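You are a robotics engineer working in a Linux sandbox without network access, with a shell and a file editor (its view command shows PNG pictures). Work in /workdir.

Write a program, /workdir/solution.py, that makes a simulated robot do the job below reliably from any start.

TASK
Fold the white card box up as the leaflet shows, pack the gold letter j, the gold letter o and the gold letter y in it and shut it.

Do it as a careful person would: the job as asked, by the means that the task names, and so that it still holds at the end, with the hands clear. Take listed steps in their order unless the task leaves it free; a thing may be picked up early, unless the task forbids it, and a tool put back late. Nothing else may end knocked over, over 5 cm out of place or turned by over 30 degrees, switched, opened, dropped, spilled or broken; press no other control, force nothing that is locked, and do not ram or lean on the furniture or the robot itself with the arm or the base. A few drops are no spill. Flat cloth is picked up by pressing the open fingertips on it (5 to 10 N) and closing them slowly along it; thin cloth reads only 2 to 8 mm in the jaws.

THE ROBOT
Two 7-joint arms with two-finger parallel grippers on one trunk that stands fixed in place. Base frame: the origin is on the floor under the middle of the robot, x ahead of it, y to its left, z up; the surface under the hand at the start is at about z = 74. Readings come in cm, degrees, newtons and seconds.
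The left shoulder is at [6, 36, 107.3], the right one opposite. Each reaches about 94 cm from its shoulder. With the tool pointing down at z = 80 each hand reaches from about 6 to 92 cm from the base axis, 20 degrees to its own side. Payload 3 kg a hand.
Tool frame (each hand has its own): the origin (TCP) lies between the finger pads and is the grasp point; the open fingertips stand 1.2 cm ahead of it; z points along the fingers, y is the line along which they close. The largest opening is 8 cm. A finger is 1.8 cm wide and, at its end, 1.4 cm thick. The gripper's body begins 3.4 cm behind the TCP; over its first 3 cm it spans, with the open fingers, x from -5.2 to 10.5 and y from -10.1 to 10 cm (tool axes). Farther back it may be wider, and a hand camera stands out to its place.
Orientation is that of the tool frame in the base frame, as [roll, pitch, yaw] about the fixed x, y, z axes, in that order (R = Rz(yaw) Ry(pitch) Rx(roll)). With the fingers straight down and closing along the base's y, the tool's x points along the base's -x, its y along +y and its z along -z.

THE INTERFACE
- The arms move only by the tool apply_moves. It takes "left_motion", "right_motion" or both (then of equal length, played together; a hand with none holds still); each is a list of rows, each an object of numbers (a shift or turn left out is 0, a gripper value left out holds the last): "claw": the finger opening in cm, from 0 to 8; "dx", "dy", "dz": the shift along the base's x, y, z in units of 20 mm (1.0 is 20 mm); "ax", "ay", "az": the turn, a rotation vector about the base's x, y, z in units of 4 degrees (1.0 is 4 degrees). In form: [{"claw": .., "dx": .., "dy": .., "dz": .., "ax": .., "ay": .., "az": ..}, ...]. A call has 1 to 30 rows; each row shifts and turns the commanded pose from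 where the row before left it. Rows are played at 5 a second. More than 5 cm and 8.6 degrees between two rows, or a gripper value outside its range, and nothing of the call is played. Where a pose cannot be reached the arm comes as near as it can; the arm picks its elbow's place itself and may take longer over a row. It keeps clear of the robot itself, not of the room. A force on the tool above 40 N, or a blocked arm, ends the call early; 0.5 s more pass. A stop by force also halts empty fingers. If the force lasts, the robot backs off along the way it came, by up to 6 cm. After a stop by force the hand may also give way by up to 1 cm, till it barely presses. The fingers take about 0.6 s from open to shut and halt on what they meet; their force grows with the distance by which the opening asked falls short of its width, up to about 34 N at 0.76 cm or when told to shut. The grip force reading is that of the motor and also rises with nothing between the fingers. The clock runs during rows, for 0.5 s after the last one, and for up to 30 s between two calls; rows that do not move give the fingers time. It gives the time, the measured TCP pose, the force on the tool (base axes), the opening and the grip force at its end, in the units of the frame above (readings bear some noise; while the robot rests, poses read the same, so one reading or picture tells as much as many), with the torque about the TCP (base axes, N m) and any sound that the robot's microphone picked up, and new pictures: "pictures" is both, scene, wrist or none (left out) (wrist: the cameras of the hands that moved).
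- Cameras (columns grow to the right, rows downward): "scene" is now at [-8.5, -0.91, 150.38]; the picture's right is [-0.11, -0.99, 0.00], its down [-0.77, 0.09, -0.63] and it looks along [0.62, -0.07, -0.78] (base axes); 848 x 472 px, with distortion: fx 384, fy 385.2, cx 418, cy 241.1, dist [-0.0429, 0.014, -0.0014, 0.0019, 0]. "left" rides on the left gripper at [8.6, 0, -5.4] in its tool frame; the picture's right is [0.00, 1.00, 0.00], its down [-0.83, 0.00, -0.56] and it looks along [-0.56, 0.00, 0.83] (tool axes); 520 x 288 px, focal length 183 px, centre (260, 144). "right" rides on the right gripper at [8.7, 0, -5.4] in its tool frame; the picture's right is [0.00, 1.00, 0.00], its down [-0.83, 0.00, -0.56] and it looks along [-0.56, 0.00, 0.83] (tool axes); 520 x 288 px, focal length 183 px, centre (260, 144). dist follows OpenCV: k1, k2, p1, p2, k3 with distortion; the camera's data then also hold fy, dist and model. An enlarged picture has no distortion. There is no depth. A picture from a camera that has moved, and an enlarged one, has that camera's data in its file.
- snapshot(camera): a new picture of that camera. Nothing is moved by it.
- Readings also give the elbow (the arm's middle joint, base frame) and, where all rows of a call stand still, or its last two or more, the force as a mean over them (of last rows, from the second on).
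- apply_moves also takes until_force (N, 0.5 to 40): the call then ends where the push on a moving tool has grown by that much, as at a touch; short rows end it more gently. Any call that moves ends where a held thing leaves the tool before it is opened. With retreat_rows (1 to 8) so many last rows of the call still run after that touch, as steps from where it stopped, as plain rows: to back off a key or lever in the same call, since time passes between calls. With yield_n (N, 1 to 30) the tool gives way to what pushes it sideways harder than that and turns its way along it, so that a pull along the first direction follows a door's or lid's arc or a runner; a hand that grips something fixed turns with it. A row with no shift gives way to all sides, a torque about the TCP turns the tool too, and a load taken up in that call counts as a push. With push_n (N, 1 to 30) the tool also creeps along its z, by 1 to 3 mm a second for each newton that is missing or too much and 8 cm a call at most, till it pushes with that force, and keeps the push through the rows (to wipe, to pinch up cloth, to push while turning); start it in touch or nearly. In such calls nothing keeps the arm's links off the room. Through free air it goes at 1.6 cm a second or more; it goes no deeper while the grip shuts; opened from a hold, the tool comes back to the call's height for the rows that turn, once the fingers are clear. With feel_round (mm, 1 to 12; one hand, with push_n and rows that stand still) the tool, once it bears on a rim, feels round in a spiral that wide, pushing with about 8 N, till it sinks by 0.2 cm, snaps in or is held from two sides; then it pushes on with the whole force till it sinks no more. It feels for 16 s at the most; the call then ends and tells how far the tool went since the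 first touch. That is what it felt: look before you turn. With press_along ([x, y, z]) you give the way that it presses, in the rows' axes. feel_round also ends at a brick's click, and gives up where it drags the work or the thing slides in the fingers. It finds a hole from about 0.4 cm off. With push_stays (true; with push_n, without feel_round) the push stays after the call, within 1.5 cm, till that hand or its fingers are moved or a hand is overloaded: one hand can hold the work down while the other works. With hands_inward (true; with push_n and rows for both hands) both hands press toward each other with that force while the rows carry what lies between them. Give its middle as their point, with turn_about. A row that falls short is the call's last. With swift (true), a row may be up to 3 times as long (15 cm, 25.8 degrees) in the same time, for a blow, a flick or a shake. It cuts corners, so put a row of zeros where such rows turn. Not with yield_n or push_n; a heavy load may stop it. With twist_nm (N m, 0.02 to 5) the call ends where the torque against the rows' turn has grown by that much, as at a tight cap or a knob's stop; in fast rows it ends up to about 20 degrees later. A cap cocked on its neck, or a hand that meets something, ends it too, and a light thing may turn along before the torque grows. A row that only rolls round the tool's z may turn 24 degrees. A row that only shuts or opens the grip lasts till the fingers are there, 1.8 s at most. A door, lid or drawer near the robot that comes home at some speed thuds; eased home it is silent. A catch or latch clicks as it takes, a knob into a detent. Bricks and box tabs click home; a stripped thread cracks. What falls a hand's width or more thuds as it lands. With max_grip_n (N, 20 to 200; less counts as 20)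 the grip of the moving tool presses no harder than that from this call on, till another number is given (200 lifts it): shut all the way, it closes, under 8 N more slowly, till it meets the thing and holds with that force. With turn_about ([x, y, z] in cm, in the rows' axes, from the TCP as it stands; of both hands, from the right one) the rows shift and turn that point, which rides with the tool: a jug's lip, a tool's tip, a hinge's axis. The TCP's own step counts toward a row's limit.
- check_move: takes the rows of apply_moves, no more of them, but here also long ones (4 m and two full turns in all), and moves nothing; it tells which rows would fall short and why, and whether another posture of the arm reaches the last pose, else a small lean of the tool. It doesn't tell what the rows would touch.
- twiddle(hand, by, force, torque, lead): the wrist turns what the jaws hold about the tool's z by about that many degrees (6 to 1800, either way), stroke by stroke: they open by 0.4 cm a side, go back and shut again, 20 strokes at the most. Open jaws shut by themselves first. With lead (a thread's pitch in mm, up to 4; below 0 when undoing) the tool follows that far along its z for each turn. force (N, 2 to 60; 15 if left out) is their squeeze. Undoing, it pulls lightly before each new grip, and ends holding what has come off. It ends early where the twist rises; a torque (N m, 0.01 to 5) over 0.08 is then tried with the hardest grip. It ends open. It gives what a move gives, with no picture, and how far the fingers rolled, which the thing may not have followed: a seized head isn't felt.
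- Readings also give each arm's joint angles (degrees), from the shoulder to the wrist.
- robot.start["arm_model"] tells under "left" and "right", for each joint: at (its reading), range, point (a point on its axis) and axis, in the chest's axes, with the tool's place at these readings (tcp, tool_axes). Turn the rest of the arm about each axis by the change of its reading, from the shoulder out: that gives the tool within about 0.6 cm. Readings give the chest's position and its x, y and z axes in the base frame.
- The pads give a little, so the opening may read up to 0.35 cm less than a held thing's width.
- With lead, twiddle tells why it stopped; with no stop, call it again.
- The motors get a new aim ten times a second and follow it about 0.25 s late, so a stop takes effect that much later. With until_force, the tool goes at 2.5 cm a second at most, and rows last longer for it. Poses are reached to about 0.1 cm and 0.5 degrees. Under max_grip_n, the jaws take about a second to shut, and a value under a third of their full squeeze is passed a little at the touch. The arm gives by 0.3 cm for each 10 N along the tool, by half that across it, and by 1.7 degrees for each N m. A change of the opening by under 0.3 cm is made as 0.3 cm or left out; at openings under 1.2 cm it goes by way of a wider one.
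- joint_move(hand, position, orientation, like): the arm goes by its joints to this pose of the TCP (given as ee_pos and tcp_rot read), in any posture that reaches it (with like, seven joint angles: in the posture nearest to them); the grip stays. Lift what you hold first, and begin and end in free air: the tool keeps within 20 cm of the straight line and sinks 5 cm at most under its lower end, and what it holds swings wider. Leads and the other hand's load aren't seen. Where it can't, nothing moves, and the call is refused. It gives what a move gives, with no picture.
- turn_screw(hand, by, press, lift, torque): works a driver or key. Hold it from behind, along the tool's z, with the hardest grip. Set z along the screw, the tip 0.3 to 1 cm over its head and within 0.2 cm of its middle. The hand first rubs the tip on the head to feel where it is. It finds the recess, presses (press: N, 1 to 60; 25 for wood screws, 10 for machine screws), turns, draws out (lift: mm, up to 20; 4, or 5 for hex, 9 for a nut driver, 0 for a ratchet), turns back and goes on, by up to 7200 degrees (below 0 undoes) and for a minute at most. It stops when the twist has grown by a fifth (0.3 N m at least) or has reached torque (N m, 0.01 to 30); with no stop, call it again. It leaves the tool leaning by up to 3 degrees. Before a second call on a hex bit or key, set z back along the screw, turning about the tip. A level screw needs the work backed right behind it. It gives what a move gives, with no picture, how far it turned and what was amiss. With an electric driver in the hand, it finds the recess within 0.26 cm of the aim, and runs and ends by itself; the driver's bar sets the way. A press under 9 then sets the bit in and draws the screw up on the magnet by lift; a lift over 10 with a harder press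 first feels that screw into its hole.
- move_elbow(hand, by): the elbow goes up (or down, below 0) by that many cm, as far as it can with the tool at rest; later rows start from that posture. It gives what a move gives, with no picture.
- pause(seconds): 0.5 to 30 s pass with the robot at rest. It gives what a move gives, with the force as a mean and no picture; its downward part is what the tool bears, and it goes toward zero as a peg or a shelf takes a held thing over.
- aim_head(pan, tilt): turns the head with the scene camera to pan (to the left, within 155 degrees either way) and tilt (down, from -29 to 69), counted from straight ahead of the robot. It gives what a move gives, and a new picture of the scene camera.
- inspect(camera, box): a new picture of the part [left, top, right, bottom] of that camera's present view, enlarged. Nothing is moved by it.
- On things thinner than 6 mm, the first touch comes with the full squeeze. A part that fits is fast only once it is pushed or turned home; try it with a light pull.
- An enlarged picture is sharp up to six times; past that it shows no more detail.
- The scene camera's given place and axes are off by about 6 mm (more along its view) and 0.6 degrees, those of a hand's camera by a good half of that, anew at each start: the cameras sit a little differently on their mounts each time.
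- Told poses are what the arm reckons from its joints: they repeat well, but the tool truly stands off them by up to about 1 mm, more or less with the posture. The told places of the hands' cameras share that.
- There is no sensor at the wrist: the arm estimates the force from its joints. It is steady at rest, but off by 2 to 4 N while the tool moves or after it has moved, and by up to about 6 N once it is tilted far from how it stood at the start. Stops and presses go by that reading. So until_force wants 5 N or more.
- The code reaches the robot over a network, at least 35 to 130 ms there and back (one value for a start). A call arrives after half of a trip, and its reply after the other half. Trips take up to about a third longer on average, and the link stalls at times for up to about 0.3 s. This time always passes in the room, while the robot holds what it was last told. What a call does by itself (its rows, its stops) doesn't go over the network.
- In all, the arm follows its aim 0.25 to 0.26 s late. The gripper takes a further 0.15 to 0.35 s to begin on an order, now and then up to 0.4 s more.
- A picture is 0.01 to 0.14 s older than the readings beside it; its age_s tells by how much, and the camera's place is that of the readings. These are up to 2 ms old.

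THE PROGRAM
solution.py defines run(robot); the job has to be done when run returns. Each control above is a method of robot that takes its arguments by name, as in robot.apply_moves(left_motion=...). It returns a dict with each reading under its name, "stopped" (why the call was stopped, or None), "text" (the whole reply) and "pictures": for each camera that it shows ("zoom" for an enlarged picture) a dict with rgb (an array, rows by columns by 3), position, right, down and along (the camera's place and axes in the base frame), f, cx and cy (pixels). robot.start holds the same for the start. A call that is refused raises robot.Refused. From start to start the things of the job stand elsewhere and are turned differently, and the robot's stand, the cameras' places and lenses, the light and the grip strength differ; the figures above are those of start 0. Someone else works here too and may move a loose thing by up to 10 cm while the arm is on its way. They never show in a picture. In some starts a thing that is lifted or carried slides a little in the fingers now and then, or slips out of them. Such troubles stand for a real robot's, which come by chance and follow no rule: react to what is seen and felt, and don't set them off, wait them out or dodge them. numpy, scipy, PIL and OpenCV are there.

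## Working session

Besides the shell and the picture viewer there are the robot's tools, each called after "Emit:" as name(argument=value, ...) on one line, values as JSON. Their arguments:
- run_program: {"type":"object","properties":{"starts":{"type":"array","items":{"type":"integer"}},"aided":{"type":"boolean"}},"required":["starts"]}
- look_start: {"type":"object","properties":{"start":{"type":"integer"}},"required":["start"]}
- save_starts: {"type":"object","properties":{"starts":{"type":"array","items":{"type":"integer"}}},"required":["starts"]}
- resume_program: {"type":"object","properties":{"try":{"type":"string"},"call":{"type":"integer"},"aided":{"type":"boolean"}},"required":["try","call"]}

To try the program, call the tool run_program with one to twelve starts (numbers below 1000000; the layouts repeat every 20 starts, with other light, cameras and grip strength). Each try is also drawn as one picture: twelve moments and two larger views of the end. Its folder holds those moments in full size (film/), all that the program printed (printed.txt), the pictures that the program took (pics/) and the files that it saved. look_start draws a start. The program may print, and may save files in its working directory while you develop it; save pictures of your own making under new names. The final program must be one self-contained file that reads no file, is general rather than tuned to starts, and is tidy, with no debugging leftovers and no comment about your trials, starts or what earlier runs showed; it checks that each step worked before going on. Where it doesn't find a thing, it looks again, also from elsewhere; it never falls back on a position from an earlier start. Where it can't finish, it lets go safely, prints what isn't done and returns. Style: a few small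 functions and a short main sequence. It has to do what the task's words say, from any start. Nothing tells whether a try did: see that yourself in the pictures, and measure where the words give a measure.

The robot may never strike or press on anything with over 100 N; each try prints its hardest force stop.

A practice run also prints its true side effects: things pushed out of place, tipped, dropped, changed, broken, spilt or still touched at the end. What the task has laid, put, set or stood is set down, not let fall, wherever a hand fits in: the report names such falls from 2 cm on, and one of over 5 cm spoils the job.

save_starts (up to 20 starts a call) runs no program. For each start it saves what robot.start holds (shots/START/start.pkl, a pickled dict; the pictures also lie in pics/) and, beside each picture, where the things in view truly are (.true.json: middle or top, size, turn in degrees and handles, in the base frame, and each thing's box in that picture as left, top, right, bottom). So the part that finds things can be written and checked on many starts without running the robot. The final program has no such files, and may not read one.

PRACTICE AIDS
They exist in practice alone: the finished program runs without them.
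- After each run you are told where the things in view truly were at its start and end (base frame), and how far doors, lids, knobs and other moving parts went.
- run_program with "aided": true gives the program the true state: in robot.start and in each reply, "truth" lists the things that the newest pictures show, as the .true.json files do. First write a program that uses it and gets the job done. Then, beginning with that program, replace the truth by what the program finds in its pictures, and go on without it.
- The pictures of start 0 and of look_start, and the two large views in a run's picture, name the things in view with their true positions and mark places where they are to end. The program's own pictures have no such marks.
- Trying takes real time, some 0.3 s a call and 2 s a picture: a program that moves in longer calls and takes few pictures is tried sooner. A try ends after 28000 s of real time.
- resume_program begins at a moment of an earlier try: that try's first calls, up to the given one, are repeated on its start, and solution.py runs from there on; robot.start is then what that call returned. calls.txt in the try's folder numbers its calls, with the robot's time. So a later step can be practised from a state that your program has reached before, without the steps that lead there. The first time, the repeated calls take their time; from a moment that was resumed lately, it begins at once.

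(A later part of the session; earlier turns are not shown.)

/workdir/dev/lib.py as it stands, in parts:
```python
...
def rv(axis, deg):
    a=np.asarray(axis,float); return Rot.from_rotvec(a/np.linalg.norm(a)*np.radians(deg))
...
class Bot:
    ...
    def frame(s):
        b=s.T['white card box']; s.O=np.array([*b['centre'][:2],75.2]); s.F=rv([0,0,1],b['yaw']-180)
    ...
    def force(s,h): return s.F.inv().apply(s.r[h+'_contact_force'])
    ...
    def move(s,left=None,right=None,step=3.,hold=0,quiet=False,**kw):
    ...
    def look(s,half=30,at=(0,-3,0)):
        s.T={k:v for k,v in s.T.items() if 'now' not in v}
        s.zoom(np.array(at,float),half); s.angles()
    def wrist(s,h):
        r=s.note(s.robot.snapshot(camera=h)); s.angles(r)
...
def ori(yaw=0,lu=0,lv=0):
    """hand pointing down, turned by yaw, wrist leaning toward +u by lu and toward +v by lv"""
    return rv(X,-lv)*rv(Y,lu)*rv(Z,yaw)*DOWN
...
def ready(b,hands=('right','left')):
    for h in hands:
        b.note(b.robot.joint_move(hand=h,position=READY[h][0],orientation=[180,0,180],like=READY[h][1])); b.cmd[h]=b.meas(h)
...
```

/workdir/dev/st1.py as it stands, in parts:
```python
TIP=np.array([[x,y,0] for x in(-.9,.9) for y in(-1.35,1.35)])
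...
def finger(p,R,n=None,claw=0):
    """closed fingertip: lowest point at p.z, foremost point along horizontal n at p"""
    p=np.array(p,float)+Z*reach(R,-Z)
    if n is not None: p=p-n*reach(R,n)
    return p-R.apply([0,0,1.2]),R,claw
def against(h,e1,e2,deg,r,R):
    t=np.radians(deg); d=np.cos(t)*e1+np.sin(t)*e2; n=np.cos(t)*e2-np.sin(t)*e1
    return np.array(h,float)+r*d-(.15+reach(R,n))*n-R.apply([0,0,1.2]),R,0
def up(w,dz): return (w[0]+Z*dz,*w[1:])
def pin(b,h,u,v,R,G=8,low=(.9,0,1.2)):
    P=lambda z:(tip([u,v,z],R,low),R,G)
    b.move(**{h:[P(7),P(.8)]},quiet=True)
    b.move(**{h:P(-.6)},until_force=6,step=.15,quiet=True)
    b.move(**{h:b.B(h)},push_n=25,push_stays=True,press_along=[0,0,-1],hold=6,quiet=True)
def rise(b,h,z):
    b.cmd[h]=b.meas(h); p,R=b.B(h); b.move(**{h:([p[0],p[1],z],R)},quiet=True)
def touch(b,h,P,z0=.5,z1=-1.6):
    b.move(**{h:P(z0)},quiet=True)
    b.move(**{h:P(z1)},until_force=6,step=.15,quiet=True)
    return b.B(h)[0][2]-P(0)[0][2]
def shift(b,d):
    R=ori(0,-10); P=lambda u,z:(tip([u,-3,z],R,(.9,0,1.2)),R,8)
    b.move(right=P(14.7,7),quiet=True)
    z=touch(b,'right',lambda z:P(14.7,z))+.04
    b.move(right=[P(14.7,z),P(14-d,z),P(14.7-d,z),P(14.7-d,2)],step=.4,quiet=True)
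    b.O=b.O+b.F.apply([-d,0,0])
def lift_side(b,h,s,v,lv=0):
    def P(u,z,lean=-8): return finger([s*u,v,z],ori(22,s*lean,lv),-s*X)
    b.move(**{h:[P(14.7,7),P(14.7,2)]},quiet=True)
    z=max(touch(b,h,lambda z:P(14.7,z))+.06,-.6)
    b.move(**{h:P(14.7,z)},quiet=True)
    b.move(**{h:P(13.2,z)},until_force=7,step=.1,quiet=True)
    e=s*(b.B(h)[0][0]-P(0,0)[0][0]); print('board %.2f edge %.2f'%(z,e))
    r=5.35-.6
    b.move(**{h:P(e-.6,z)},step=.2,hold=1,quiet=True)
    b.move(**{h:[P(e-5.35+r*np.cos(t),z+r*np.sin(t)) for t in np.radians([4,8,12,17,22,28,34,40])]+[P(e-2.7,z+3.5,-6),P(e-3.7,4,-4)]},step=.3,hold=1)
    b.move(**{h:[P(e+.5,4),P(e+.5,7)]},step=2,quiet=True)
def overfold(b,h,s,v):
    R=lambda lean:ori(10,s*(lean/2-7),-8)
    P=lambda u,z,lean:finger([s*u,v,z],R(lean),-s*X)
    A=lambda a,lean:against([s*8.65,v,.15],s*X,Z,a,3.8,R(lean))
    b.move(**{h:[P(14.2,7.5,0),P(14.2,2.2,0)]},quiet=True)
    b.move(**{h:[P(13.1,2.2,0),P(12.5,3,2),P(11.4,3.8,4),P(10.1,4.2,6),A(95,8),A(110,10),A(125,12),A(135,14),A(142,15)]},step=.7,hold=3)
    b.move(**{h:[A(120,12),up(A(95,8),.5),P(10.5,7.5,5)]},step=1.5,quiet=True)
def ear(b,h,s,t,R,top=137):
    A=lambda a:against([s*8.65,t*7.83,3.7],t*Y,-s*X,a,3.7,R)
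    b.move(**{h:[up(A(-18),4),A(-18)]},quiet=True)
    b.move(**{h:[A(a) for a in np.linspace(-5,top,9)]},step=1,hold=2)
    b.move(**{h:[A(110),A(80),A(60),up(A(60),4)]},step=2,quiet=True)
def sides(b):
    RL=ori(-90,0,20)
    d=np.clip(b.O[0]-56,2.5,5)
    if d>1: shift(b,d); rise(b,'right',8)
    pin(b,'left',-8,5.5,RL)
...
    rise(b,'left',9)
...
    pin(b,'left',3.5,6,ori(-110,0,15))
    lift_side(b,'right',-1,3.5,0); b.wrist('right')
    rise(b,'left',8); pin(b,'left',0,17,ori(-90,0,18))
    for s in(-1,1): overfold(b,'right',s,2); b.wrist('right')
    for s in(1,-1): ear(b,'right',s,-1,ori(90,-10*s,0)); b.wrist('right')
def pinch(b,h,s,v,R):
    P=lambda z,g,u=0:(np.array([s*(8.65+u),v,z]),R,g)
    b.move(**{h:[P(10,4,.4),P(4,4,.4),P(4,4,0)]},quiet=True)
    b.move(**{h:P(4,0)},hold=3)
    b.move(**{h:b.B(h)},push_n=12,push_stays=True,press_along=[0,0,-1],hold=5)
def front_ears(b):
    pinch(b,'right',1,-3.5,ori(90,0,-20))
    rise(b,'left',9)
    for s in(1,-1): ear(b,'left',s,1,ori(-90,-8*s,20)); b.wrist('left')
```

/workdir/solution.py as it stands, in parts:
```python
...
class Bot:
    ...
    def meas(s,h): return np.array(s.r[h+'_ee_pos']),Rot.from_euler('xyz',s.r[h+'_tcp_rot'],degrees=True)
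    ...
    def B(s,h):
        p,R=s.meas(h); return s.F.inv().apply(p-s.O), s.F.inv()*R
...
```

Emit:
resume_program(try="033_start0", call=20, aided=true)

```text
start 0: the program ran to its end; ended at 334 s after 303 calls; force stops 0; side effects: letter box is still touched; picture: runs/038_start0/film.png
truly, at the start (base frame, cm): white card box middle [56.5, -11.9, 75.3], turned 177.0 degrees; gold letter j middle [72.7, 12.4, 76.0], turned -86.0 degrees; white card box inside top [56.5, -12.1, 75.5], turned 177.0 degrees; gold letter o middle [58.1, 14.6, 76.0], turned -97.0 degrees; gold letter y middle [49.2, 15.1, 76.0], turned -148.0 degrees; white card box right side middle [45.2, -11.4, 75.3], turned to -0.0 degrees (shut 90.0, open 0.0); white card box right back ear middle [44.7, -22.1, 75.3], turned to 0.0 degrees (shut 90.0, open 0.0); white card box back wall middle [56.0, -22.7, 75.3], turned to -0.0 degrees (shut 90.0, open 0.0); red t-shirt middle [76.0, 37.5, 77.6], its own corners (two of the hem, then the upper outer ends) [[75.6, 45.4, 74.5], [76.4, 38.2, 74.5], [66.2, 32.6, 74.5], [83.7, 43.0, 74.5]], the middle of its top edge [73.7, 29.1, 74.9], 20% lying open; shirt basket middle [75.1, 37.8, 78.0], turned -180.0 degrees; white card box right front ear middle [45.7, -0.6, 75.3], turned to -0.0 degrees (shut 90.0, open 0.0); white card box right lid wing middle [45.3, -32.9, 75.3], turned to 0.0 degrees (shut 90.0, open 0.0); white card box front wall middle [57.0, -1.1, 75.3], turned to -0.0 degrees (shut 90.0, open 0.0); white card box lid middle [55.5, -33.0, 75.3], turned to 0.0 degrees (shut 90.0, open 0.0); white card box left side middle [67.8, -12.5, 75.3], turned to -0.0 degrees (shut 90.0, open 0.0); packing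 board middle [67.2, -15.1, 74.6], turned -93.0 degrees
truly, at the end (base frame, cm): white card box middle [57.4, -12.0, 75.3], turned -179.0 degrees; white card box inside top [57.4, -12.2, 75.5], turned -179.0 degrees; gold letter o middle [58.1, 14.5, 76.0], turned -97.0 degrees; gold letter y middle [49.2, 15.1, 76.0], turned -148.0 degrees; white card box right side middle [46.1, -12.2, 75.7], turned to 7.5 degrees (shut 90.0, open 0.0); white card box front wall middle [57.2, -1.2, 75.4], turned to 0.1 degrees (shut 90.0, open 0.0); white card box right front ear middle [45.9, -1.5, 75.7], turned to 0.4 degrees (shut 90.0, open 0.0); white card box wall top middle [57.2, 1.8, 75.4], turned to -0.0 degrees (shut 90.0, open 0.0); white card box left side middle [68.7, -11.8, 75.4], turned to 0.3 degrees (shut 90.0, open 0.0); white card box left front ear middle [68.5, -1.1, 75.4], turned to 0.1 degrees (shut 90.0, open 0.0); packing board middle [67.2, -15.1, 74.6], turned -93.0 degrees; white card box inner wall middle [57.1, 4.7, 75.4], turned to -0.0 degrees (shut 90.0, open 0.0); white card box right back ear middle [46.3, -23.0, 75.7], turned to 0.0 degrees (shut 90.0, open 0.0); white card box back wall middle [57.5, -22.9, 75.3], turned to -0.0 degrees (shut 90.0, open 0.0); white card box left back ear middle [68.8, -22.6, 75.4], turned to -0.0 degrees (shut 90.0, open 0.0); box leaflet middle [82.8, -15.9, 88.5], turned -93.0 degrees
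truly, parts that move: white card box right side turns from 90 (shut) to 0 (open) degrees: -0 at the start, -0 to 22.3 on the way, 7.5 at the end; white card box right back ear turns from 90 (shut) to 0 (open) degrees: 0 at the start, 0 to 0.1 on the way, 0 at the end; white card box back wall turns from 90 (shut) to 0 (open) degrees: -0 at the start, -0.3 to -0 on the way, -0 at the end; white card box right front ear turns from 90 (shut) to 0 (open) degrees: -0 at the start, -0 to 0.6 on the way, 0.4 at the end; white card box right lid wing turns from 90 (shut) to 0 (open) degrees: 0 at the start, 0 to 0 on the way, 0 at the end; white card box front wall turns from 90 (shut) to 0 (open) degrees: -0 at the start, -0 to 0.2 on the way, 0.1 at the end; white card box lid turns from 90 (shut) to 0 (open) degrees: 0 at the start, 0 to 0 on the way, 0 at the end; white card box left side turns from 90 (shut) to 0 (open) degrees: -0 at the start, -0 to 0.3 on the way, 0.3 at the end
10 -2 0.25 a0 0.0 e 13.86 P 7 t 23 now 19 
10 -2 0.6 a0 3.3 e 13.80 P 11 t 15 now 4 LOST
10 -8 0.25 a0 4.4 e 13.62 P 8 t 23 now 21 
10 -8 0.6 a0 4.2 e 13.60 P 13 t 23 now 5 LOST
20 -2 0.25 a0 4.7 e 13.53 P 7 t 23 now 21 
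20 -2 0.6 a0 4.7 e 13.52 P 14 t 9 now 7 LOST
20 -8 0.25 a0 6.7 e 13.48 P 7 t 23 now 21 
20 -8 0.6 a0 7.2 e 13.46 P 15 t 16 now 7 LOST
30 -2 0.25 a0 6.9 e 13.42 P 8 t 23 now 20 
30 -2 0.6 a0 4.9 e 13.43 P 12 t 23 now 21 
30 -8 0.25 a0 5.2 e 13.38 P 7 t 24 now 22 
30 -8 0.6 a0 6.9 e 13.37 P 2 t 7 now 6 LOST
45 -2 0.25 a0 5.5 e 13.43 P 6 t 24 now 22 
45 -2 0.6 a0 6.2 e 13.41 P 0 t 6 now 4 LOST
45 -8 0.25 a0 5.8 e 13.42 P 7 t 22 now 20 
45 -8 0.6 a0 5.9 e 13.40 P 14 t 17 now 8 LOST
60 -2 0.25 a0 8.1 e 13.35 P 8 t 22 now 21 
60 -2 0.6 a0 8.0 e 13.33 P 14 t 22 now 21 
60 -8 0.25 a0 9.0 e 13.30 P 9 t 23 now 21 
60 -8 0.6 a0 6.8 e 13.33 P 3 t 7 now 5 LOST
90 -2 0.25 a0 5.8 e 13.39 P 7 t 22 now 20 
90 -2 0.6 a0 6.5 e 13.35 P 6 t 9 now 6 LOST
90 -8 0.25 a0 5.7 e 13.36 P 8 t 22 now 21 
90 -8 0.6 a0 7.0 e 13.37 P 14 t 23 now 22
```

```bash
cd /workdir
ls runs/036_start0/film runs/036_start0/pics | head -50; cat dev/mont.py
```

```text
runs/036_start0/film:
00_0s.png
01_14s.png
02_25s.png
03_36s.png
04_47s.png
05_58s.png
06_69s.png
07_84s.png
08_99s.png
09_111s.png
10_126s.png
11_136s.png

runs/036_start0/pics:
000_left.json
000_left.png
000_right.json
000_right.png
000_scene.json
000_scene.png
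026_right.json
026_right.png
045_right.json
045_right.png
055_right.json
055_right.png
060_right.json
060_right.png
066_right.json
066_right.png
071_right.json
071_right.png
081_left.json
081_left.png
086_left.json
086_left.png
087_zoom.json
087_zoom.png
import sys,cv2,numpy as np,glob
# mont.py run cols scale [first last | list]
run=sorted(glob.glob(f'/workdir/runs/{sys.argv[1]}*'))[0]; cols=int(sys.argv[2]); sc=float(sys.argv[3])
fs=[f for f in sorted(glob.glob(run+'/pics/*.png')) if '000_' not in f.split('/')[-1]]
if len(sys.argv)>4:
    sel=sys.argv[4]
    if sel=='film': fs=sorted(glob.glob(run+'/film/*.png'))
    elif sel[0].isalpha(): fs=[f for f in fs if sel in f.split('/')[-1]]
    else:
        ids=[]
        for t in sel.split(','):
            a=t.split('-'); ids+=list(range(int(a[0]),int(a[-1])+1))
        fs=[f for f in fs if int(f.split('/')[-1][:3]) in ids]
W,H=int(848*sc),int(475*sc); ims=[]
for f in fs:
    im=cv2.imread(f); k=min(W/im.shape[1],H/im.shape[0]); im=cv2.resize(im,None,fx=k,fy=k,interpolation=cv2.INTER_AREA)[:H,:W]
    o=np.zeros((H,W,3),'u1'); o[:im.shape[0],:im.shape[1]]=im; cv2.putText(o,f.split('/')[-1][:-4],(3,14),0,.45,(0,255,255),1); ims.append(o)
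ims+=[np.zeros((H,W,3),'u1')]*(-len(ims)%cols)
cv2.imwrite('/tmp/m.png',np.vstack([np.hstack(ims[i:i+cols]) for i in range(0,len(ims),cols)])); print(len(fs))
```

```bash
cd /workdir; python3 dev/mont.py 036 3 0.55 55-87
```

```text
7
```

View /tmp/m.png

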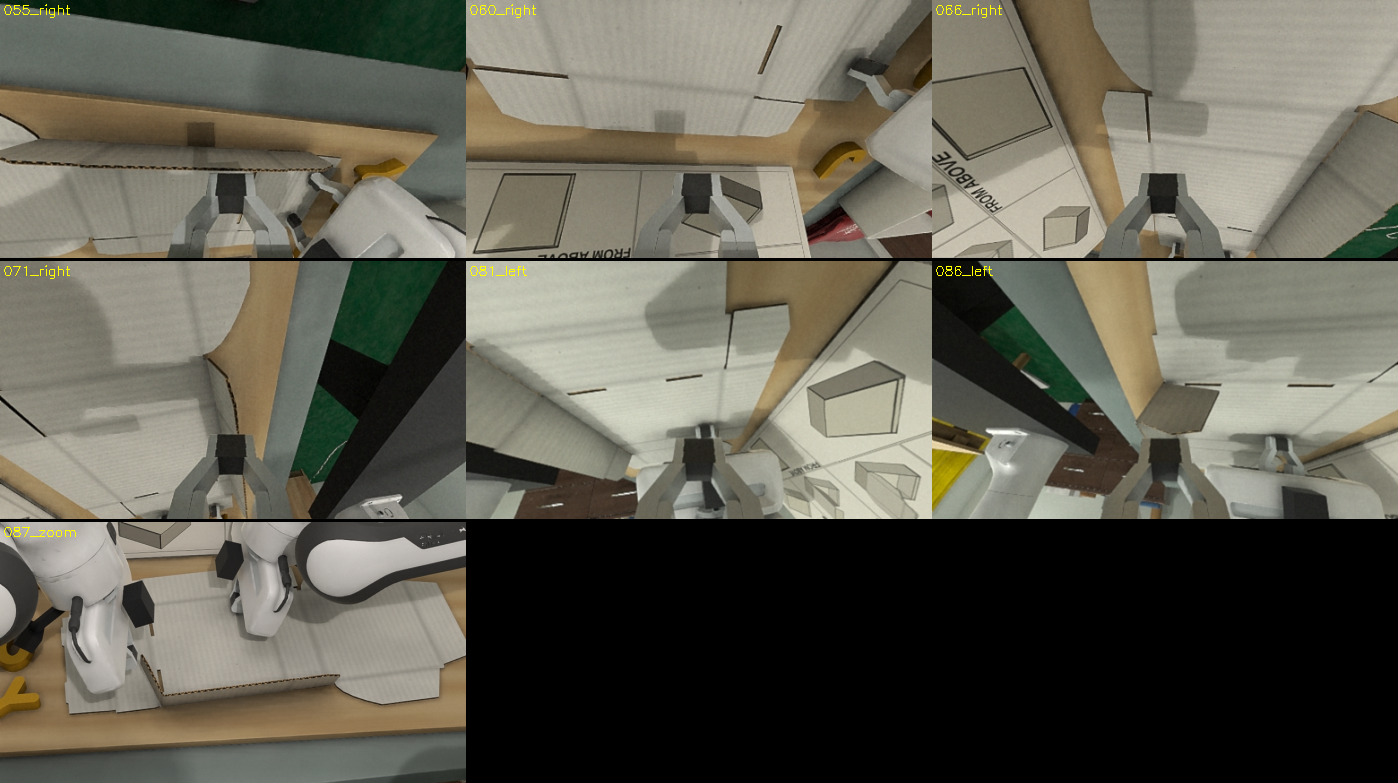

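```bash
cd /workdir; python3 - <<'E'
s=open('dev/st1.py').read()
a=s.index("    r=5.35-.6\n"); b=s.index("def overfold")
s=s[:a]+"""    r=5.35-.2
    b.move(**{h:[P(e-5.35+r*np.cos(t),z+r*np.sin(t)) for t in np.radians(np.arange(0,61,6))]},step=.6,hold=1)
    b.move(**{h:[P(e-1.3,5),P(e+.5,5),P(e+.5,7)]},step=2,quiet=True)
"""+s[b:]
s=s.replace("lean=-8): return finger([s*u,v,z],ori(22,","lean=-6): return finger([s*u,v,z],ori(15,")
s=s.replace("[P(14.2,7.5,0),P(14.2,2.2,0)]","[P(14.6,7.5,0),P(14.6,1.3,0)]").replace("[P(13.1,2.2,0),P(12.5,3,2),P(11.4,3.8,4),","[P(13.4,1.4,0),P(12.7,2.4,2),P(11.4,3.6,4),").replace("A(142,15)]","A(147,15)]")
s=s.replace("[s*8.65,t*7.83,3.7]","[s*9.1,t*7.83,3.7]").replace("A(-18)","A(-30)").replace("np.linspace(-5,top,9)","np.linspace(-15,top,10)")
open('dev/st1.py','w').write(s)
E
cat dev/st1.py - <<'E' | dev/mk.sh
def run(robot):
    b=Bot(robot); b.frame(); ready(b)
    sides(b); front_ears(b); b.look()
E
python3 dev/fake.py 10 12
```

```text
10 arms 1.4@sides:161hh | leaf 0.8@sides:155r | reach 3.1@sides:155r | joint 9.4@sides:160l2
12 arms 1.4@sides:161hh | leaf 0.9@sides:155r | reach 18.9@front_ears:173l | joint 1.1@sides:164r4 2.4@sides:163r4
```

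Emit:
run_program(starts=[0], aided=true)

```text
start 0: the program ran to its end; ended at 131 s after 64 calls; force stops 1, the hardest at 41 N; side effects: letter box is still touched; letter box left side is still touched; picture: runs/039_start0/film.png
truly, at the start (base frame, cm): white card box middle [56.5, -11.9, 75.3], turned 177.0 degrees; gold letter j middle [72.7, 12.4, 76.0], turned -86.0 degrees; white card box inside top [56.5, -12.1, 75.5], turned 177.0 degrees; gold letter o middle [58.1, 14.6, 76.0], turned -97.0 degrees; gold letter y middle [49.2, 15.1, 76.0], turned -148.0 degrees; white card box right side middle [45.2, -11.4, 75.3], turned to -0.0 degrees (shut 90.0, open 0.0); white card box right back ear middle [44.7, -22.1, 75.3], turned to 0.0 degrees (shut 90.0, open 0.0); white card box back wall middle [56.0, -22.7, 75.3], turned to -0.0 degrees (shut 90.0, open 0.0); red t-shirt middle [76.0, 37.5, 77.6], its own corners (two of the hem, then the upper outer ends) [[75.6, 45.4, 74.5], [76.4, 38.2, 74.5], [66.2, 32.6, 74.5], [83.7, 43.0, 74.5]], the middle of its top edge [73.7, 29.1, 74.9], 20% lying open; shirt basket middle [75.1, 37.8, 78.0], turned -180.0 degrees; white card box right front ear middle [45.7, -0.6, 75.3], turned to -0.0 degrees (shut 90.0, open 0.0); white card box right lid wing middle [45.3, -32.9, 75.3], turned to 0.0 degrees (shut 90.0, open 0.0); white card box front wall middle [57.0, -1.1, 75.3], turned to -0.0 degrees (shut 90.0, open 0.0); white card box lid middle [55.5, -33.0, 75.3], turned to 0.0 degrees (shut 90.0, open 0.0); white card box left side middle [67.8, -12.5, 75.3], turned to -0.0 degrees (shut 90.0, open 0.0); packing board middle [67.2, -15.1, 74.6], turned -93.0 degrees
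truly, at the end (base frame, cm): white card box middle [54.4, -10.4, 75.4], turned 168.0 degrees; gold letter j middle [72.7, 12.4, 76.0], turned -86.0 degrees; white card box inside top [54.4, -10.6, 75.5], turned 168.0 degrees; gold letter o middle [58.1, 14.5, 76.0], turned -97.0 degrees; gold letter y middle [49.2, 15.1, 76.0], turned -148.0 degrees; white card box left side middle [65.5, -12.8, 75.4], turned to 0.3 degrees (shut 90.0, open 0.0); packing board middle [67.2, -15.1, 74.6], turned -93.0 degrees; white card box right front ear middle [47.9, 2.1, 78.0], turned to 1.5 degrees (shut 90.0, open 0.0); white card box left back ear middle [63.2, -23.3, 75.4], turned to 1.1 degrees (shut 90.0, open 0.0); white card box right side middle [45.5, -8.4, 78.0], turned to 79.1 degrees (shut 90.0, open 0.0); white card box back wall middle [52.1, -21.0, 75.4], turned to 0.1 degrees (shut 90.0, open 0.0); white card box front wall middle [56.8, 0.2, 75.4], turned to 0.1 degrees (shut 90.0, open 0.0); white card box wall top middle [57.4, 3.1, 75.4], turned to 0.8 degrees (shut 90.0, open 0.0); white card box inner wall middle [58.0, 6.0, 75.5], turned to 1.2 degrees (shut 90.0, open 0.0); white card box left front ear middle [67.8, -2.3, 75.4], turned to 0.1 degrees (shut 90.0, open 0.0); white card box left lid wing middle [59.9, -33.5, 75.4], turned to 1.2 degrees (shut 90.0, open 0.0)
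truly, parts that move: white card box right side turns from 90 (shut) to 0 (open) degrees: -0 at the start, -0.1 to 140.1 on the way, 79.1 at the end; white card box right back ear turns from 90 (shut) to 0 (open) degrees: 0 at the start, -12.1 to 4.4 on the way, -12.1 at the end; white card box back wall turns from 90 (shut) to 0 (open) degrees: -0 at the start, -2.3 to 1.7 on the way, 0.1 at the end; white card box right front ear turns from 90 (shut) to 0 (open) degrees: -0 at the start, -12.1 to 1.5 on the way, 1.5 at the end; white card box right lid wing turns from 90 (shut) to 0 (open) degrees: 0 at the start, 0 to 0.2 on the way, 0.2 at the end; white card box front wall turns from 90 (shut) to 0 (open) degrees: -0 at the start, -5.8 to 0.2 on the way, 0.1 at the end; white card box lid turns from 90 (shut) to 0 (open) degrees: 0 at the start, -1.1 to 0 on the way, -0 at the end; white card box left side turns from 90 (shut) to 0 (open) degrees: -0 at the start, -0 to 140.9 on the way, 0.3 at the end
board 0.19 edge 14.00
[37] right at [12.52  2.96  6.06] err [ 0.2  -0.04  0.09] 0.3deg F [ 2.6  -1.87  2.8 ] gap 0.0
    ls=26 [([54.1, -11.8, 75.4], 177.0, 0)]
   SHORT left [-0.1   0.12 -1.08]
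board -0.60 edge 13.80
[61] right at [-12.3    3.49   5.23] err [-0.19 -0.01  0.05] 0.2deg F [-7.76 -2.91  4.9 ] gap 0.0
    ls=26 rs=26 [([54.1, -11.8, 75.3], 177.0, 0)]
   SHORT left [-0.15  0.06 -1.13]
[76] right at [-6.09  1.83  4.2 ] err [-0.13  0.    0.05] 0.5deg F [-8.97 -0.77  4.7 ] gap 0.0
    ls=26 rbe=-1 rfe=-1 rs=72 [([54.5, -11.7, 75.3], 178.0, 0)]
[87] right at [6.35 1.75 4.33] err [ 0.51 -0.08  0.36] 0.4deg F [7.18 0.48 8.8 ] gap 0.0
    ls=73 rfe=-1 rs=72 [([54.1, -11.7, 75.3], 177.0, 0)]
[96] right at [ 5.32 -6.42  4.81] err [ 0.22 -0.11 -0.07] 0.5deg F [-0.1  -1.91  2.4 ] gap 0.0
    lfe=-1 ls=76 rfe=-1 [([53.0, -11.3, 75.4], 174.0, 0)]
[102] right at [-10.76 -10.37   6.1 ] err [-5.66 -4.06  1.22] 1.3deg F [0.35 2.82 5.  ] gap 0.2
   STOP stopped in row 4 (right hand): the force on the tool passed its limit  []
    bw=-2 fw=-2 iw=3 lfe=-1 lid=-1 rbe=-3 rfe=-1 rs=90 wt=2 [([55.3, -11.8, 76.9], -179.0, 5)]
[110] right at [ 8.63 -3.6   3.94] err [-0.02 -0.1  -0.06] 0.2deg F [-1.9  0.   1.5] gap 0.0
[112] right at [ 8.64 -3.69  2.7 ] err [ 0.01 -0.09 -1.24] 0.3deg F [-0.21  2.09  4.3 ] gap 0.0
[120] left at [5.17 6.64 4.75] err [-0.03 -0.02 -0.07] 0.2deg F [-2.95  0.85  0.2 ] gap 0.0
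    ls=1 rfe=-1 [([53.0, -11.0, 75.5], 175.0, 1)]
[129] left at [-5.21  6.73  4.84] err [-0.02  0.06  0.02] 0.5deg F [-2.83  6.16  6.  ] gap 0.0
    iw=1 lbe=1 llw=1 rfe=2 rs=80 wt=1 [([54.4, -10.4, 75.4], 168.0, 0)]
    iw=1 lbe=1 llw=1 rfe=2 rs=79 wt=1 [([54.4, -10.4, 75.4], 168.0, 0)]
```

```bash
cd /workdir; grep -n snapshot runs/039_start0/calls.txt | head; cat dev/st1.py - <<'E' | dev/mk.sh
KINK=np.vstack([TIP,[[x,y,-3.5] for x in(-.9,.9) for y in(-2.45,2.45)]])
def run(robot):
    b=Bot(robot); b.O=np.array([54.1,-11.7,75.2]); b.F=rv(Z,-3); h='right'
    for s,R in((1,ori(0)),(-1,ori(90,0,-10))):
        def A(deg,r=4.2,t=-1):
            a=np.radians(deg); e1=t*Y; e2=-s*X; d=np.cos(a)*e1+np.sin(a)*e2; n=np.cos(a)*e2-np.sin(a)*e1
            return np.array([s*(8.65+1.6*np.clip(1-deg/30,0,1)),t*7.83,1.9])+r*d-(.15+(R.apply(KINK)@n).max())*n-R.apply([0,0,1.2]),R,0
        b.move(right=[up(A(-12),6),A(-12)],quiet=True)
        for a in(0,15,30,50,70,90,115,138):
            b.move(right=A(a),step=1,quiet=True); print(a,b.force(h),end=''); b.wrist(h)
        b.move(**{h:[A(110),A(80),A(60),up(A(60),6)]},step=2,quiet=True); b.wrist(h)
E
```

```text
18:18 38.0 s snapshot
31:31 61.9 s snapshot
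39:39 78.1 s snapshot
43:43 88.7 s snapshot
47:47 98.8 s snapshot
51:51 105.3 s snapshot
59:59 121.7 s snapshot
63:63 130.5 s snapshot
```

Emit:
resume_program(try="039_start0", call=43, aided=true)

```text
start 0: the program ran to its end; ended at 117 s after 38 calls; force stops 1, the hardest at 40 N; side effects: letter box front is still touched; letter box inner is still touched; picture: runs/040_start0/film.png
truly, at the start (base frame, cm): white card box middle [56.5, -11.9, 75.3], turned 177.0 degrees; gold letter j middle [72.7, 12.4, 76.0], turned -86.0 degrees; white card box inside top [56.5, -12.1, 75.5], turned 177.0 degrees; gold letter o middle [58.1, 14.6, 76.0], turned -97.0 degrees; gold letter y middle [49.2, 15.1, 76.0], turned -148.0 degrees; white card box right side middle [45.2, -11.4, 75.3], turned to -0.0 degrees (shut 90.0, open 0.0); white card box right back ear middle [44.7, -22.1, 75.3], turned to 0.0 degrees (shut 90.0, open 0.0); white card box back wall middle [56.0, -22.7, 75.3], turned to -0.0 degrees (shut 90.0, open 0.0); red t-shirt middle [76.0, 37.5, 77.6], its own corners (two of the hem, then the upper outer ends) [[75.6, 45.4, 74.5], [76.4, 38.2, 74.5], [66.2, 32.6, 74.5], [83.7, 43.0, 74.5]], the middle of its top edge [73.7, 29.1, 74.9], 20% lying open; shirt basket middle [75.1, 37.8, 78.0], turned -180.0 degrees; white card box right front ear middle [45.7, -0.6, 75.3], turned to -0.0 degrees (shut 90.0, open 0.0); white card box right lid wing middle [45.3, -32.9, 75.3], turned to 0.0 degrees (shut 90.0, open 0.0); white card box front wall middle [57.0, -1.1, 75.3], turned to -0.0 degrees (shut 90.0, open 0.0); white card box lid middle [55.5, -33.0, 75.3], turned to 0.0 degrees (shut 90.0, open 0.0); white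 card box left side middle [67.8, -12.5, 75.3], turned to -0.0 degrees (shut 90.0, open 0.0); packing board middle [67.2, -15.1, 74.6], turned -93.0 degrees
truly, at the end (base frame, cm): white card box middle [49.1, -7.1, 75.3], turned 167.0 degrees; gold letter j middle [72.7, 12.4, 76.0], turned -86.0 degrees; white card box inside top [49.1, -7.3, 75.5], turned 167.0 degrees; gold letter o middle [58.1, 14.6, 76.0], turned -97.0 degrees; gold letter y middle [49.6, 17.1, 76.0], turned -161.0 degrees; white card box wall top middle [52.3, 6.3, 75.3], turned to -0.0 degrees (shut 90.0, open 0.0); white card box front wall middle [51.6, 3.4, 75.3], turned to -0.0 degrees (shut 90.0, open 0.0); white card box inner wall middle [52.9, 9.2, 75.4], turned to 0.1 degrees (shut 90.0, open 0.0); white card box left front ear middle [60.8, 1.2, 77.9], turned to -1.3 degrees (shut 90.0, open 0.0); white card box left back ear middle [55.1, -19.5, 78.1], turned to 14.1 degrees (shut 90.0, open 0.0); white card box back wall middle [46.6, -17.6, 75.3], turned to 0.0 degrees (shut 90.0, open 0.0); white card box lid middle [44.2, -27.7, 75.3], turned to -0.0 degrees (shut 90.0, open 0.0); white card box right front ear middle [42.3, 5.6, 77.8], turned to -0.8 degrees (shut 90.0, open 0.0); white card box left lid wing middle [54.1, -30.3, 75.4], turned to 0.1 degrees (shut 90.0, open 0.0); white card box right back ear middle [37.3, -15.4, 77.8], turned to -0.7 degrees (shut 90.0, open 0.0); white card box left side middle [58.3, -9.3, 77.9], turned to 73.1 degrees (shut 90.0, open 0.0)
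truly, parts that move: white card box right side turns from 90 (shut) to 0 (open) degrees: -0 at the start, -0.1 to 138.9 on the way, 71.9 at the end; white card box right back ear turns from 90 (shut) to 0 (open) degrees: 0 at the start, -4.8 to 0 on the way, -0.7 at the end; white card box back wall turns from 90 (shut) to 0 (open) degrees: -0 at the start, -8.2 to 0.1 on the way, 0 at the end; white card box right front ear turns from 90 (shut) to 0 (open) degrees: -0 at the start, -4.7 to 0.7 on the way, -0.8 at the end; white card box right lid wing turns from 90 (shut) to 0 (open) degrees: 0 at the start, 0 to 0.2 on the way, 0.2 at the end; white card box front wall turns from 90 (shut) to 0 (open) degrees: -0 at the start, -0.2 to 1.8 on the way, -0 at the end; white card box lid turns from 90 (shut) to 0 (open) degrees: 0 at the start, 0 to 6.3 on the way, -0 at the end; white card box left side turns from 90 (shut) to 0 (open) degrees: -0 at the start, -0 to 140.9 on the way, 73.1 at the end
0 [-1.97  1.3  -0.5 ]    ls=73 rfe=-1 [([54.1, -11.7, 75.3], 177.0, 0)]
15 [-0.52  0.37  0.3 ]    lbe=5 ls=86 rfe=-1 [([54.1, -11.7, 75.4], 177.0, 0)]
30 [1.76 0.79 1.4 ]    lbe=16 ls=98 rfe=-1 [([54.1, -11.7, 75.4], 177.0, 0)]
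50 [4.05 1.11 4.  ]    bw=-4 fw=1 lbe=24 ls=102 lid=3 rfe=-1 [([53.8, -11.7, 75.5], 176.0, 1)]
70 [ 6.37 -8.88  6.8 ]    bw=-8 fw=2 lbe=30 ls=106 lid=6 rfe=-1 [([53.3, -11.6, 75.6], 175.0, 2)]
   STOP stopped in row 2 (right hand): the force on the tool passed its limit  []
90 [-1.92  0.4   0.9 ]    lbe=17 lfe=-1 ls=87 rfe=-1 [([51.2, -9.8, 75.3], 169.0, 0)]
115 [-0.78  1.56  0.5 ]    lbe=14 lfe=-1 ls=88 rfe=-1 [([49.4, -8.0, 75.3], 167.0, 0)]
138 [ -1.86 -10.41   3.6 ]    lbe=14 lfe=-6 ls=84 rfe=-1 [([49.4, -6.7, 75.3], 168.0, 0)]
    lbe=14 lfe=-1 ls=73 rfe=-1 [([49.0, -7.1, 75.3], 167.0, 0)]
0 [-2.69  1.66  0.8 ]    lfe=-1 ls=73 rbe=-1 rfe=-1 [([49.1, -7.1, 75.3], 167.0, 0)]
15 [-1.83  0.6   1.6 ]    lbe=14 lfe=-1 rbe=-1 rfe=-1 [([49.1, -7.1, 75.3], 167.0, 0)]
30 [-1.12  0.44  1.8 ]    lbe=14 lfe=-1 rbe=-1 rfe=-1 [([49.1, -7.1, 75.3], 167.0, 0)]
50 [-1.33  2.53  1.3 ]    lbe=14 lfe=-1 rfe=-1 [([49.1, -7.1, 75.3], 167.0, 0)]
70 [-0.74  0.66  0.4 ]    lbe=14 lfe=-1 ls=73 rfe=-1 [([49.1, -7.1, 75.3], 167.0, 0)]
90 [-1.89  1.7   0.1 ]    lbe=14 lfe=-1 ls=73 rfe=-1 [([49.1, -7.1, 75.3], 167.0, 0)]
115 [-0.25  0.99  1.2 ]    lbe=14 lfe=-1 ls=73 rfe=-1 [([49.1, -7.1, 75.3], 167.0, 0)]
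138 [-0.11  0.19  0.4 ]    lbe=14 lfe=-1 ls=73 rfe=-1 [([49.1, -7.1, 75.3], 167.0, 0)]
    lbe=14 lfe=-1 ls=73 rfe=-1 [([49.1, -7.1, 75.3], 167.0, 0)]
```

```bash
cd /workdir
python3 - <<'E'
s=open('dev/st1.py').read()
s=s[:s.index("def ear(")]+'''def sides(b):
    RL=ori(-90,0,20)
    d=np.clip(b.O[0]-50,0,5)
    if d>1: shift(b,d); rise(b,'right',8)
    pin(b,'left',-8,5.5,RL)
    lift_side(b,'right',1,3,0); b.wrist('right')
    rise(b,'left',9)
    b.move(right=[([12,-7,10],ori(10)),([-11,-5,12],ori(20,12))],left=[([-6,14,9],RL),([3,14,9],RL)],quiet=True)
    pin(b,'left',3.5,6,ori(-110,0,15))
    lift_side(b,'right',-1,3,0); b.wrist('right')
    rise(b,'left',8); pin(b,'left',0,17,ori(-90,0,18))
    for s in(-1,1): overfold(b,'right',s,2); b.wrist('right')
END={'left':1,'right':-1}
def across(h,lu=0): return ori(-90,lu,22) if h=='left' else ori(90,lu,-12)
def pinch(b,h,s):
    P=lambda z,g,u=0:(np.array([s*(8.65+u),END[h]*4.5,z]),across(h),g)
    b.move(**{h:[P(10,4,.8),P(4.2,4,.8)]},quiet=True)
    b.move(**{h:P(4.2,0)},hold=4,step=.3)
    b.move(**{h:b.B(h)},push_n=18,push_stays=True,press_along=[0,0,-1],hold=5)
def let_go(b,h):
    b.cmd[h]=b.meas(h); p,R=b.B(h); o=X*np.sign(p[0])*.8
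    b.move(**{h:[(p,R,4),(p+o,R),(p+o+Z*.01,R),(p+o+Z*6,R)]},quiet=True)
def ear(b,h,s,top=140):
    t=END[h]; A=lambda a:against([s*8.65,t*7.83,3.7],t*Y,-s*X,a,3.9,across(h,-8*s))
    b.move(**{h:[up(A(-18),5),A(-18)]},quiet=True)
    b.move(**{h:[A(a) for a in np.linspace(-5,top,10)]},step=1,hold=4)
    b.move(**{h:[A(110),A(80),A(60),up(A(60),5)]},step=2,quiet=True); b.wrist(h)
def ears(b):
    for s in(-1,1):
        pinch(b,'right',s)
        rise(b,'left',9) if s<0 else let_go(b,'left')
        ear(b,'left',s)
        pinch(b,'left',s); let_go(b,'right')
        ear(b,'right',s)
    pinch(b,'right',1); let_go(b,'left')
'''
open('dev/st1.py','w').write(s)
E
cat dev/st1.py - <<'E' | dev/mk.sh
def run(robot):
    b=Bot(robot); b.frame(); ready(b)
    sides(b); ears(b); b.look()
E
python3 dev/fake.py 10 3 16 12 6 0;  sed -n 174,185p solution.py | cat -n | cut -c1-110
cat dev/st1.py - <<'E' | dev/mk.sh
def run(robot):
    b=Bot(robot); b.O=np.array([54.1,-11.7,75.2]); b.F=rv(Z,-3)
    b.move(right=([8,-6,11],ori(45)),quiet=True); ears(b); b.look()
E
```

```text
10 arms 1.8@sides:156hh | leaf 0.8@sides:150r | reach 1.0@ears:179l | joint 5.9@ears:179l2
3 arms 1.8@sides:156hh | leaf 0.8@sides:150r | reach 1.9@ears:179l | joint 7.2@ears:179l2
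16 arms 1.7@sides:156hh | leaf 0.8@sides:150r | reach 1.9@sides:150r | joint 8.7@ears:179l2
12 arms 1.7@sides:156hh | leaf 0.3@sides:152r | reach 14.8@ears:179l | joint 3.6@ears:180r4
6 arms 1.7@sides:156hh | leaf 0.3@sides:152r | reach 16.5@ears:179l | joint 9.4@ears:180r4
0 arms 1.8@sides:156hh | leaf 0.8@sides:150r | reach 11.5@ears:179l | joint 14.6@ears:179l2
     1	def ears(b):
     2	    for s in(-1,1):
     3	        pinch(b,'right',s)
     4	        rise(b,'left',9) if s<0 else let_go(b,'left')
     5	        ear(b,'left',s)
     6	        pinch(b,'left',s); let_go(b,'right')
     7	        ear(b,'right',s)
     8	    pinch(b,'right',1); let_go(b,'left')
     9	def run(robot):
    10	    b=Bot(robot); b.frame(); ready(b)
    11	    sides(b); ears(b); b.look()
```

Emit:
resume_program(try="039_start0", call=43, aided=true)

```text
start 0: the program ran to its end; ended at 165 s after 39 calls; force stops 0; side effects: letter box left side is still touched; picture: runs/041_start0/film.png
truly, at the start (base frame, cm): white card box middle [56.5, -11.9, 75.3], turned 177.0 degrees; gold letter j middle [72.7, 12.4, 76.0], turned -86.0 degrees; white card box inside top [56.5, -12.1, 75.5], turned 177.0 degrees; gold letter o middle [58.1, 14.6, 76.0], turned -97.0 degrees; gold letter y middle [49.2, 15.1, 76.0], turned -148.0 degrees; white card box right side middle [45.2, -11.4, 75.3], turned to -0.0 degrees (shut 90.0, open 0.0); white card box right back ear middle [44.7, -22.1, 75.3], turned to 0.0 degrees (shut 90.0, open 0.0); white card box back wall middle [56.0, -22.7, 75.3], turned to -0.0 degrees (shut 90.0, open 0.0); red t-shirt middle [76.0, 37.5, 77.6], its own corners (two of the hem, then the upper outer ends) [[75.6, 45.4, 74.5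], [76.4, 38.2, 74.5], [66.2, 32.6, 74.5], [83.7, 43.0, 74.5]], the middle of its top edge [73.7, 29.1, 74.9], 20% lying open; shirt basket middle [75.1, 37.8, 78.0], turned -180.0 degrees; white card box right front ear middle [45.7, -0.6, 75.3], turned to -0.0 degrees (shut 90.0, open 0.0); white card box right lid wing middle [45.3, -32.9, 75.3], turned to 0.0 degrees (shut 90.0, open 0.0); white card box front wall middle [57.0, -1.1, 75.3], turned to -0.0 degrees (shut 90.0, open 0.0); white card box lid middle [55.5, -33.0, 75.3], turned to 0.0 degrees (shut 90.0, open 0.0); white card box left side middle [67.8, -12.5, 75.3], turned to -0.0 degrees (shut 90.0, open 0.0); packing board middle [67.2, -15.1, 74.6], turned -93.0 degrees
truly, at the end (base frame, cm): white card box middle [54.3, -11.7, 75.3], turned 176.0 degrees; gold letter j middle [72.7, 12.4, 76.0], turned -86.0 degrees; white card box inside top [54.3, -11.9, 75.5], turned 176.0 degrees; gold letter o middle [58.1, 14.5, 76.0], turned -97.0 degrees; gold letter y middle [49.2, 15.1, 76.0], turned -148.0 degrees; white card box left side middle [63.0, -12.3, 78.0], turned to 90.0 degrees (shut 90.0, open 0.0); white card box left back ear middle [59.7, -20.9, 78.0], turned to 70.5 degrees (shut 90.0, open 0.0); packing board middle [67.2, -15.1, 74.6], turned -93.0 degrees; white card box left front ear middle [60.7, -3.4, 78.0], turned to 72.6 degrees (shut 90.0, open 0.0); white card box back wall middle [53.7, -22.5, 75.4], turned to 0.2 degrees (shut 90.0, open 0.0); white card box front wall middle [55.0, -0.9, 75.4], turned to 0.1 degrees (shut 90.0, open 0.0); white card box right back ear middle [47.1, -19.9, 78.7], turned to 73.7 degrees (shut 90.0, open 0.0); white card box wall top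 middle [55.2, 2.1, 75.4], turned to -0.4 degrees (shut 90.0, open 0.0); white card box left lid wing middle [63.2, -33.8, 75.4], turned to 0.0 degrees (shut 90.0, open 0.0); white card box right front ear middle [48.1, -2.7, 78.7], turned to 73.4 degrees (shut 90.0, open 0.0); white card box inner wall middle [55.4, 5.0, 75.4], turned to 0.4 degrees (shut 90.0, open 0.0)
truly, parts that move: white card box right side turns from 90 (shut) to 0 (open) degrees: -0 at the start, -0 to 90.6 on the way, 72.4 at the end; white card box right back ear turns from 90 (shut) to 0 (open) degrees: 0 at the start, -0.8 to 141.1 on the way, 73.7 at the end; white card box back wall turns from 90 (shut) to 0 (open) degrees: -0 at the start, -0 to 0.2 on the way, 0.2 at the end; white card box right front ear turns from 90 (shut) to 0 (open) degrees: -0 at the start, -0.8 to 140.3 on the way, 73.4 at the end; white card box right lid wing turns from 90 (shut) to 0 (open) degrees: 0 at the start, 0 to 0 on the way, 0 at the end; white card box front wall turns from 90 (shut) to 0 (open) degrees: -0 at the start, -0.1 to 0.1 on the way, 0.1 at the end; white card box lid turns from 90 (shut) to 0 (open) degrees: 0 at the start, -0.2 to 0 on the way, -0 at the end; white card box left side turns from 90 (shut) to 0 (open) degrees: -0 at the start, -0 to 90.6 on the way, 90 at the end
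[94] right at [-8.62 -4.51  4.18] err [ 0.03 -0.01 -0.02] 0.3deg F [-2.24  0.78  1.  ] gap 0.26
[96] right at [-8.59 -4.52  4.16] err [ 0.03 -0.01 -0.02] 0.0deg F [-3.41 -1.88 16.7 ] gap 0.26
   SHORT left [-0.13  0.16 -1.11]
[104] left at [-4.7   6.37  4.78] err [ 0.    0.01 -0.02] 0.2deg F [-0.92  2.25  0.6 ] gap 0.0
    ls=73 rbe=-1 rfe=74 rs=90 [([54.1, -11.6, 75.3], 177.0, 0)]
[110] left at [-8.66  4.47  4.26] err [-0.01 -0.03  0.06] 0.2deg F [-3.1   1.74 -0.3 ] gap 0.26
[112] left at [-8.65  4.46  4.25] err [ 0.01 -0.01 -0.01] 0.2deg F [-4.24  4.38 16.7 ] gap 0.26
   SHORT right [-0.04 -0.1  -0.64]
[120] right at [-4.65 -6.18  4.84] err [ 0.01  0.01 -0.02] 0.2deg F [-0.75  0.96  0.8 ] gap 0.0
    ls=73 rbe=74 rfe=74 rs=90 [([54.2, -11.6, 75.3], 177.0, 0)]
[127] right at [ 8.79 -4.57  4.19] err [ 0.14 -0.07 -0.01] 0.5deg F [2.33 1.42 0.8 ] gap 0.28
[128] right at [ 8.84 -4.58  4.22] err [ 0.05 -0.02  0.03] 0.1deg F [-2.88 -0.55 16.8 ] gap 0.28
   SHORT left [-0.08  0.09 -0.88]
[138] left at [4.72 6.31 4.79] err [ 0.02 -0.05 -0.01] 0.3deg F [-2.56  1.17 -0.6 ] gap 0.0
    lfe=73 ls=90 rbe=74 rfe=74 [([54.3, -11.7, 75.3], 177.0, 0)]
[144] left at [8.8  4.44 4.2 ] err [ 0.15 -0.06  0.  ] 0.4deg F [ 2.2  -1.79 -0.6 ] gap 0.26
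[146] left at [8.85 4.44 4.2 ] err [0.05 0.   0.  ] 0.1deg F [-7.9   5.59 18.4 ] gap 0.28
   SHORT right [-0.08 -0.   -0.86]
[155] right at [ 4.6  -6.23  4.84] err [-0.06 -0.04 -0.02] 0.1deg F [-0.8  -0.04  0.7 ] gap 0.0
    lbe=71 lfe=73 ls=90 rbe=74 [([54.4, -11.7, 75.4], 177.0, 0)]
[161] right at [ 8.86 -4.6   4.22] err [ 0.21 -0.1   0.02] 0.6deg F [5.67 2.7  0.1 ] gap 0.26
[162] right at [ 8.93 -4.62  4.21] err [ 0.07 -0.02 -0.01] 0.3deg F [-2.04  0.79 17.8 ] gap 0.26
   SHORT left [-0.09  0.16 -0.96]
    lbe=70 lfe=73 ls=90 rbe=74 rfe=73 [([54.3, -11.7, 75.3], 176.0, 0)]
```

```bash
cd /workdir
tail -3 runs/041_start0/calls.txt
cat > dev/st2.py <<'E'
def peel(b,h,hinge,out,length,R,top,clear=.06):
    """friction lift: hinge point, outward direction, flap length"""
    P=lambda d,z:finger(np.array(hinge)+out*d+Z*z,R,-out)
    b.move(**{h:[P(length+.7,7),P(length+.7,2)]},quiet=True)
    z=max(touch(b,h,lambda z:P(length+.7,z))+clear,-.6)
    b.move(**{h:P(length+.7,z)},quiet=True)
    b.move(**{h:P(length-.8,z)},until_force=7,step=.1,quiet=True)
    e=(b.B(h)[0]-P(length,0)[0])@out; print('board %.2f edge %.2f'%(z,e))
    r=length-.2; A=lambda t,r=r:P(e+r*np.cos(np.radians(t)),z+r*np.sin(np.radians(t)))
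    b.move(**{h:[A(t) for t in np.arange(0,top+1,6)]},step=.6,hold=1); b.wrist(h)
    b.move(**{h:[A(top,length+1),P(length+1,length+1)]},step=2,quiet=True)
    return e
def straddle(u,v,z,lean,gap):
    """inner finger's pad corner at (v,z)"""
    R=ori(0,0,lean); return np.array([u,v,z])-R.apply([0,-gap/2,1.2]),R,gap
def front(b,u=-2.5,dbg=True):
    h='left'
    peel(b,h,[1.5,13.8,0],Y,5.45,ori(-15,0,-4),84); b.wrist(h)
    S=lambda *a:straddle(u,*a)
    for way in([S(20.8,6,0,0),S(20.8,1.8,0,0),S(19.2,2.2,0,0)],[S(17.3,3.8,10,1)],[S(14.8,5.4,22,4)],[S(11.5,6,30,5)],[S(8,6.1,30,5)],[S(4,6,30,5)],
       [S(4.1,4.6,22,4.6)],[S(4.4,3.4,14,4)],[S(4.9,2.4,6,3.4)],[S(5.9,1.7,0,2.4)],[S(7.3,1.7,0,1.0)],[S(7.8,1.7,0,0)]):
        b.move(left=way,step=1,hold=2)
        if dbg: b.wrist(h)
    b.move(left=[S(6.3,1.7,0,3),S(6.3,1.71,0,3),S(6.3,8,0,3)]); b.wrist(h)
E
cat dev/st1.py dev/st2.py - <<'E' | dev/mk.sh
def run(robot):
    b=Bot(robot); b.frame(); ready(b)
    b.O=b.O+b.F.apply([-np.clip(b.O[0]-50,0,5),0,0])
    pinch(b,'right',1); b.move(left=([8,5,10],across('left'))); front(b)
E
python3 dev/fake.py 10 3 16 12 15 0
cat dev/st1.py dev/st2.py - <<'E' | dev/mk.sh
def run(robot):
    b=Bot(robot); b.O=np.array([54.3,-11.7,75.2]); b.F=rv(Z,-3.4)
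    front(b); b.look()
E
```

```text
80 164.4 s apply_moves
81 164.5 s snapshot
82 164.6 s inspect
10 arms -0.0@front:203hh 0.6@front:205hh | leaf 5.9@pinch:163r | reach 2.8@runl | joint 11.4@runl2
3 arms -0.0@front:203hh 0.6@front:205hh | leaf 5.9@pinch:163r | reach 3.7@runl | joint 12.3@runl2
16 arms -0.0@front:203hh 0.6@front:205hh | leaf 5.9@pinch:163r | reach 6.5@runl | joint 12.7@runl2
12 arms -0.0@front:203hh 0.6@front:205hh | leaf 1.6@pinch:163r | reach 16.9@runl | joint 18.8@front:203l7
15 arms -0.0@front:203hh 0.6@front:205hh | leaf 1.6@pinch:163r | reach 19.2@runl | joint 18.1@runl2
0 arms -0.0@front:203hh 0.6@front:205hh | leaf 5.9@pinch:163r | reach 13.6@runl | joint 16.5@runl2
```

```bash
cd /workdir; sed -i 's/def front(b,u=-2.5/def front(b,u=-4.2/' dev/st2.py; cat dev/st1.py dev/st2.py - <<'E' | dev/mk.sh
def run(robot):
    b=Bot(robot); b.O=np.array([54.3,-11.7,75.2]); b.F=rv(Z,-3.4)
    front(b); b.look()
E
```

```text
(no output)
```

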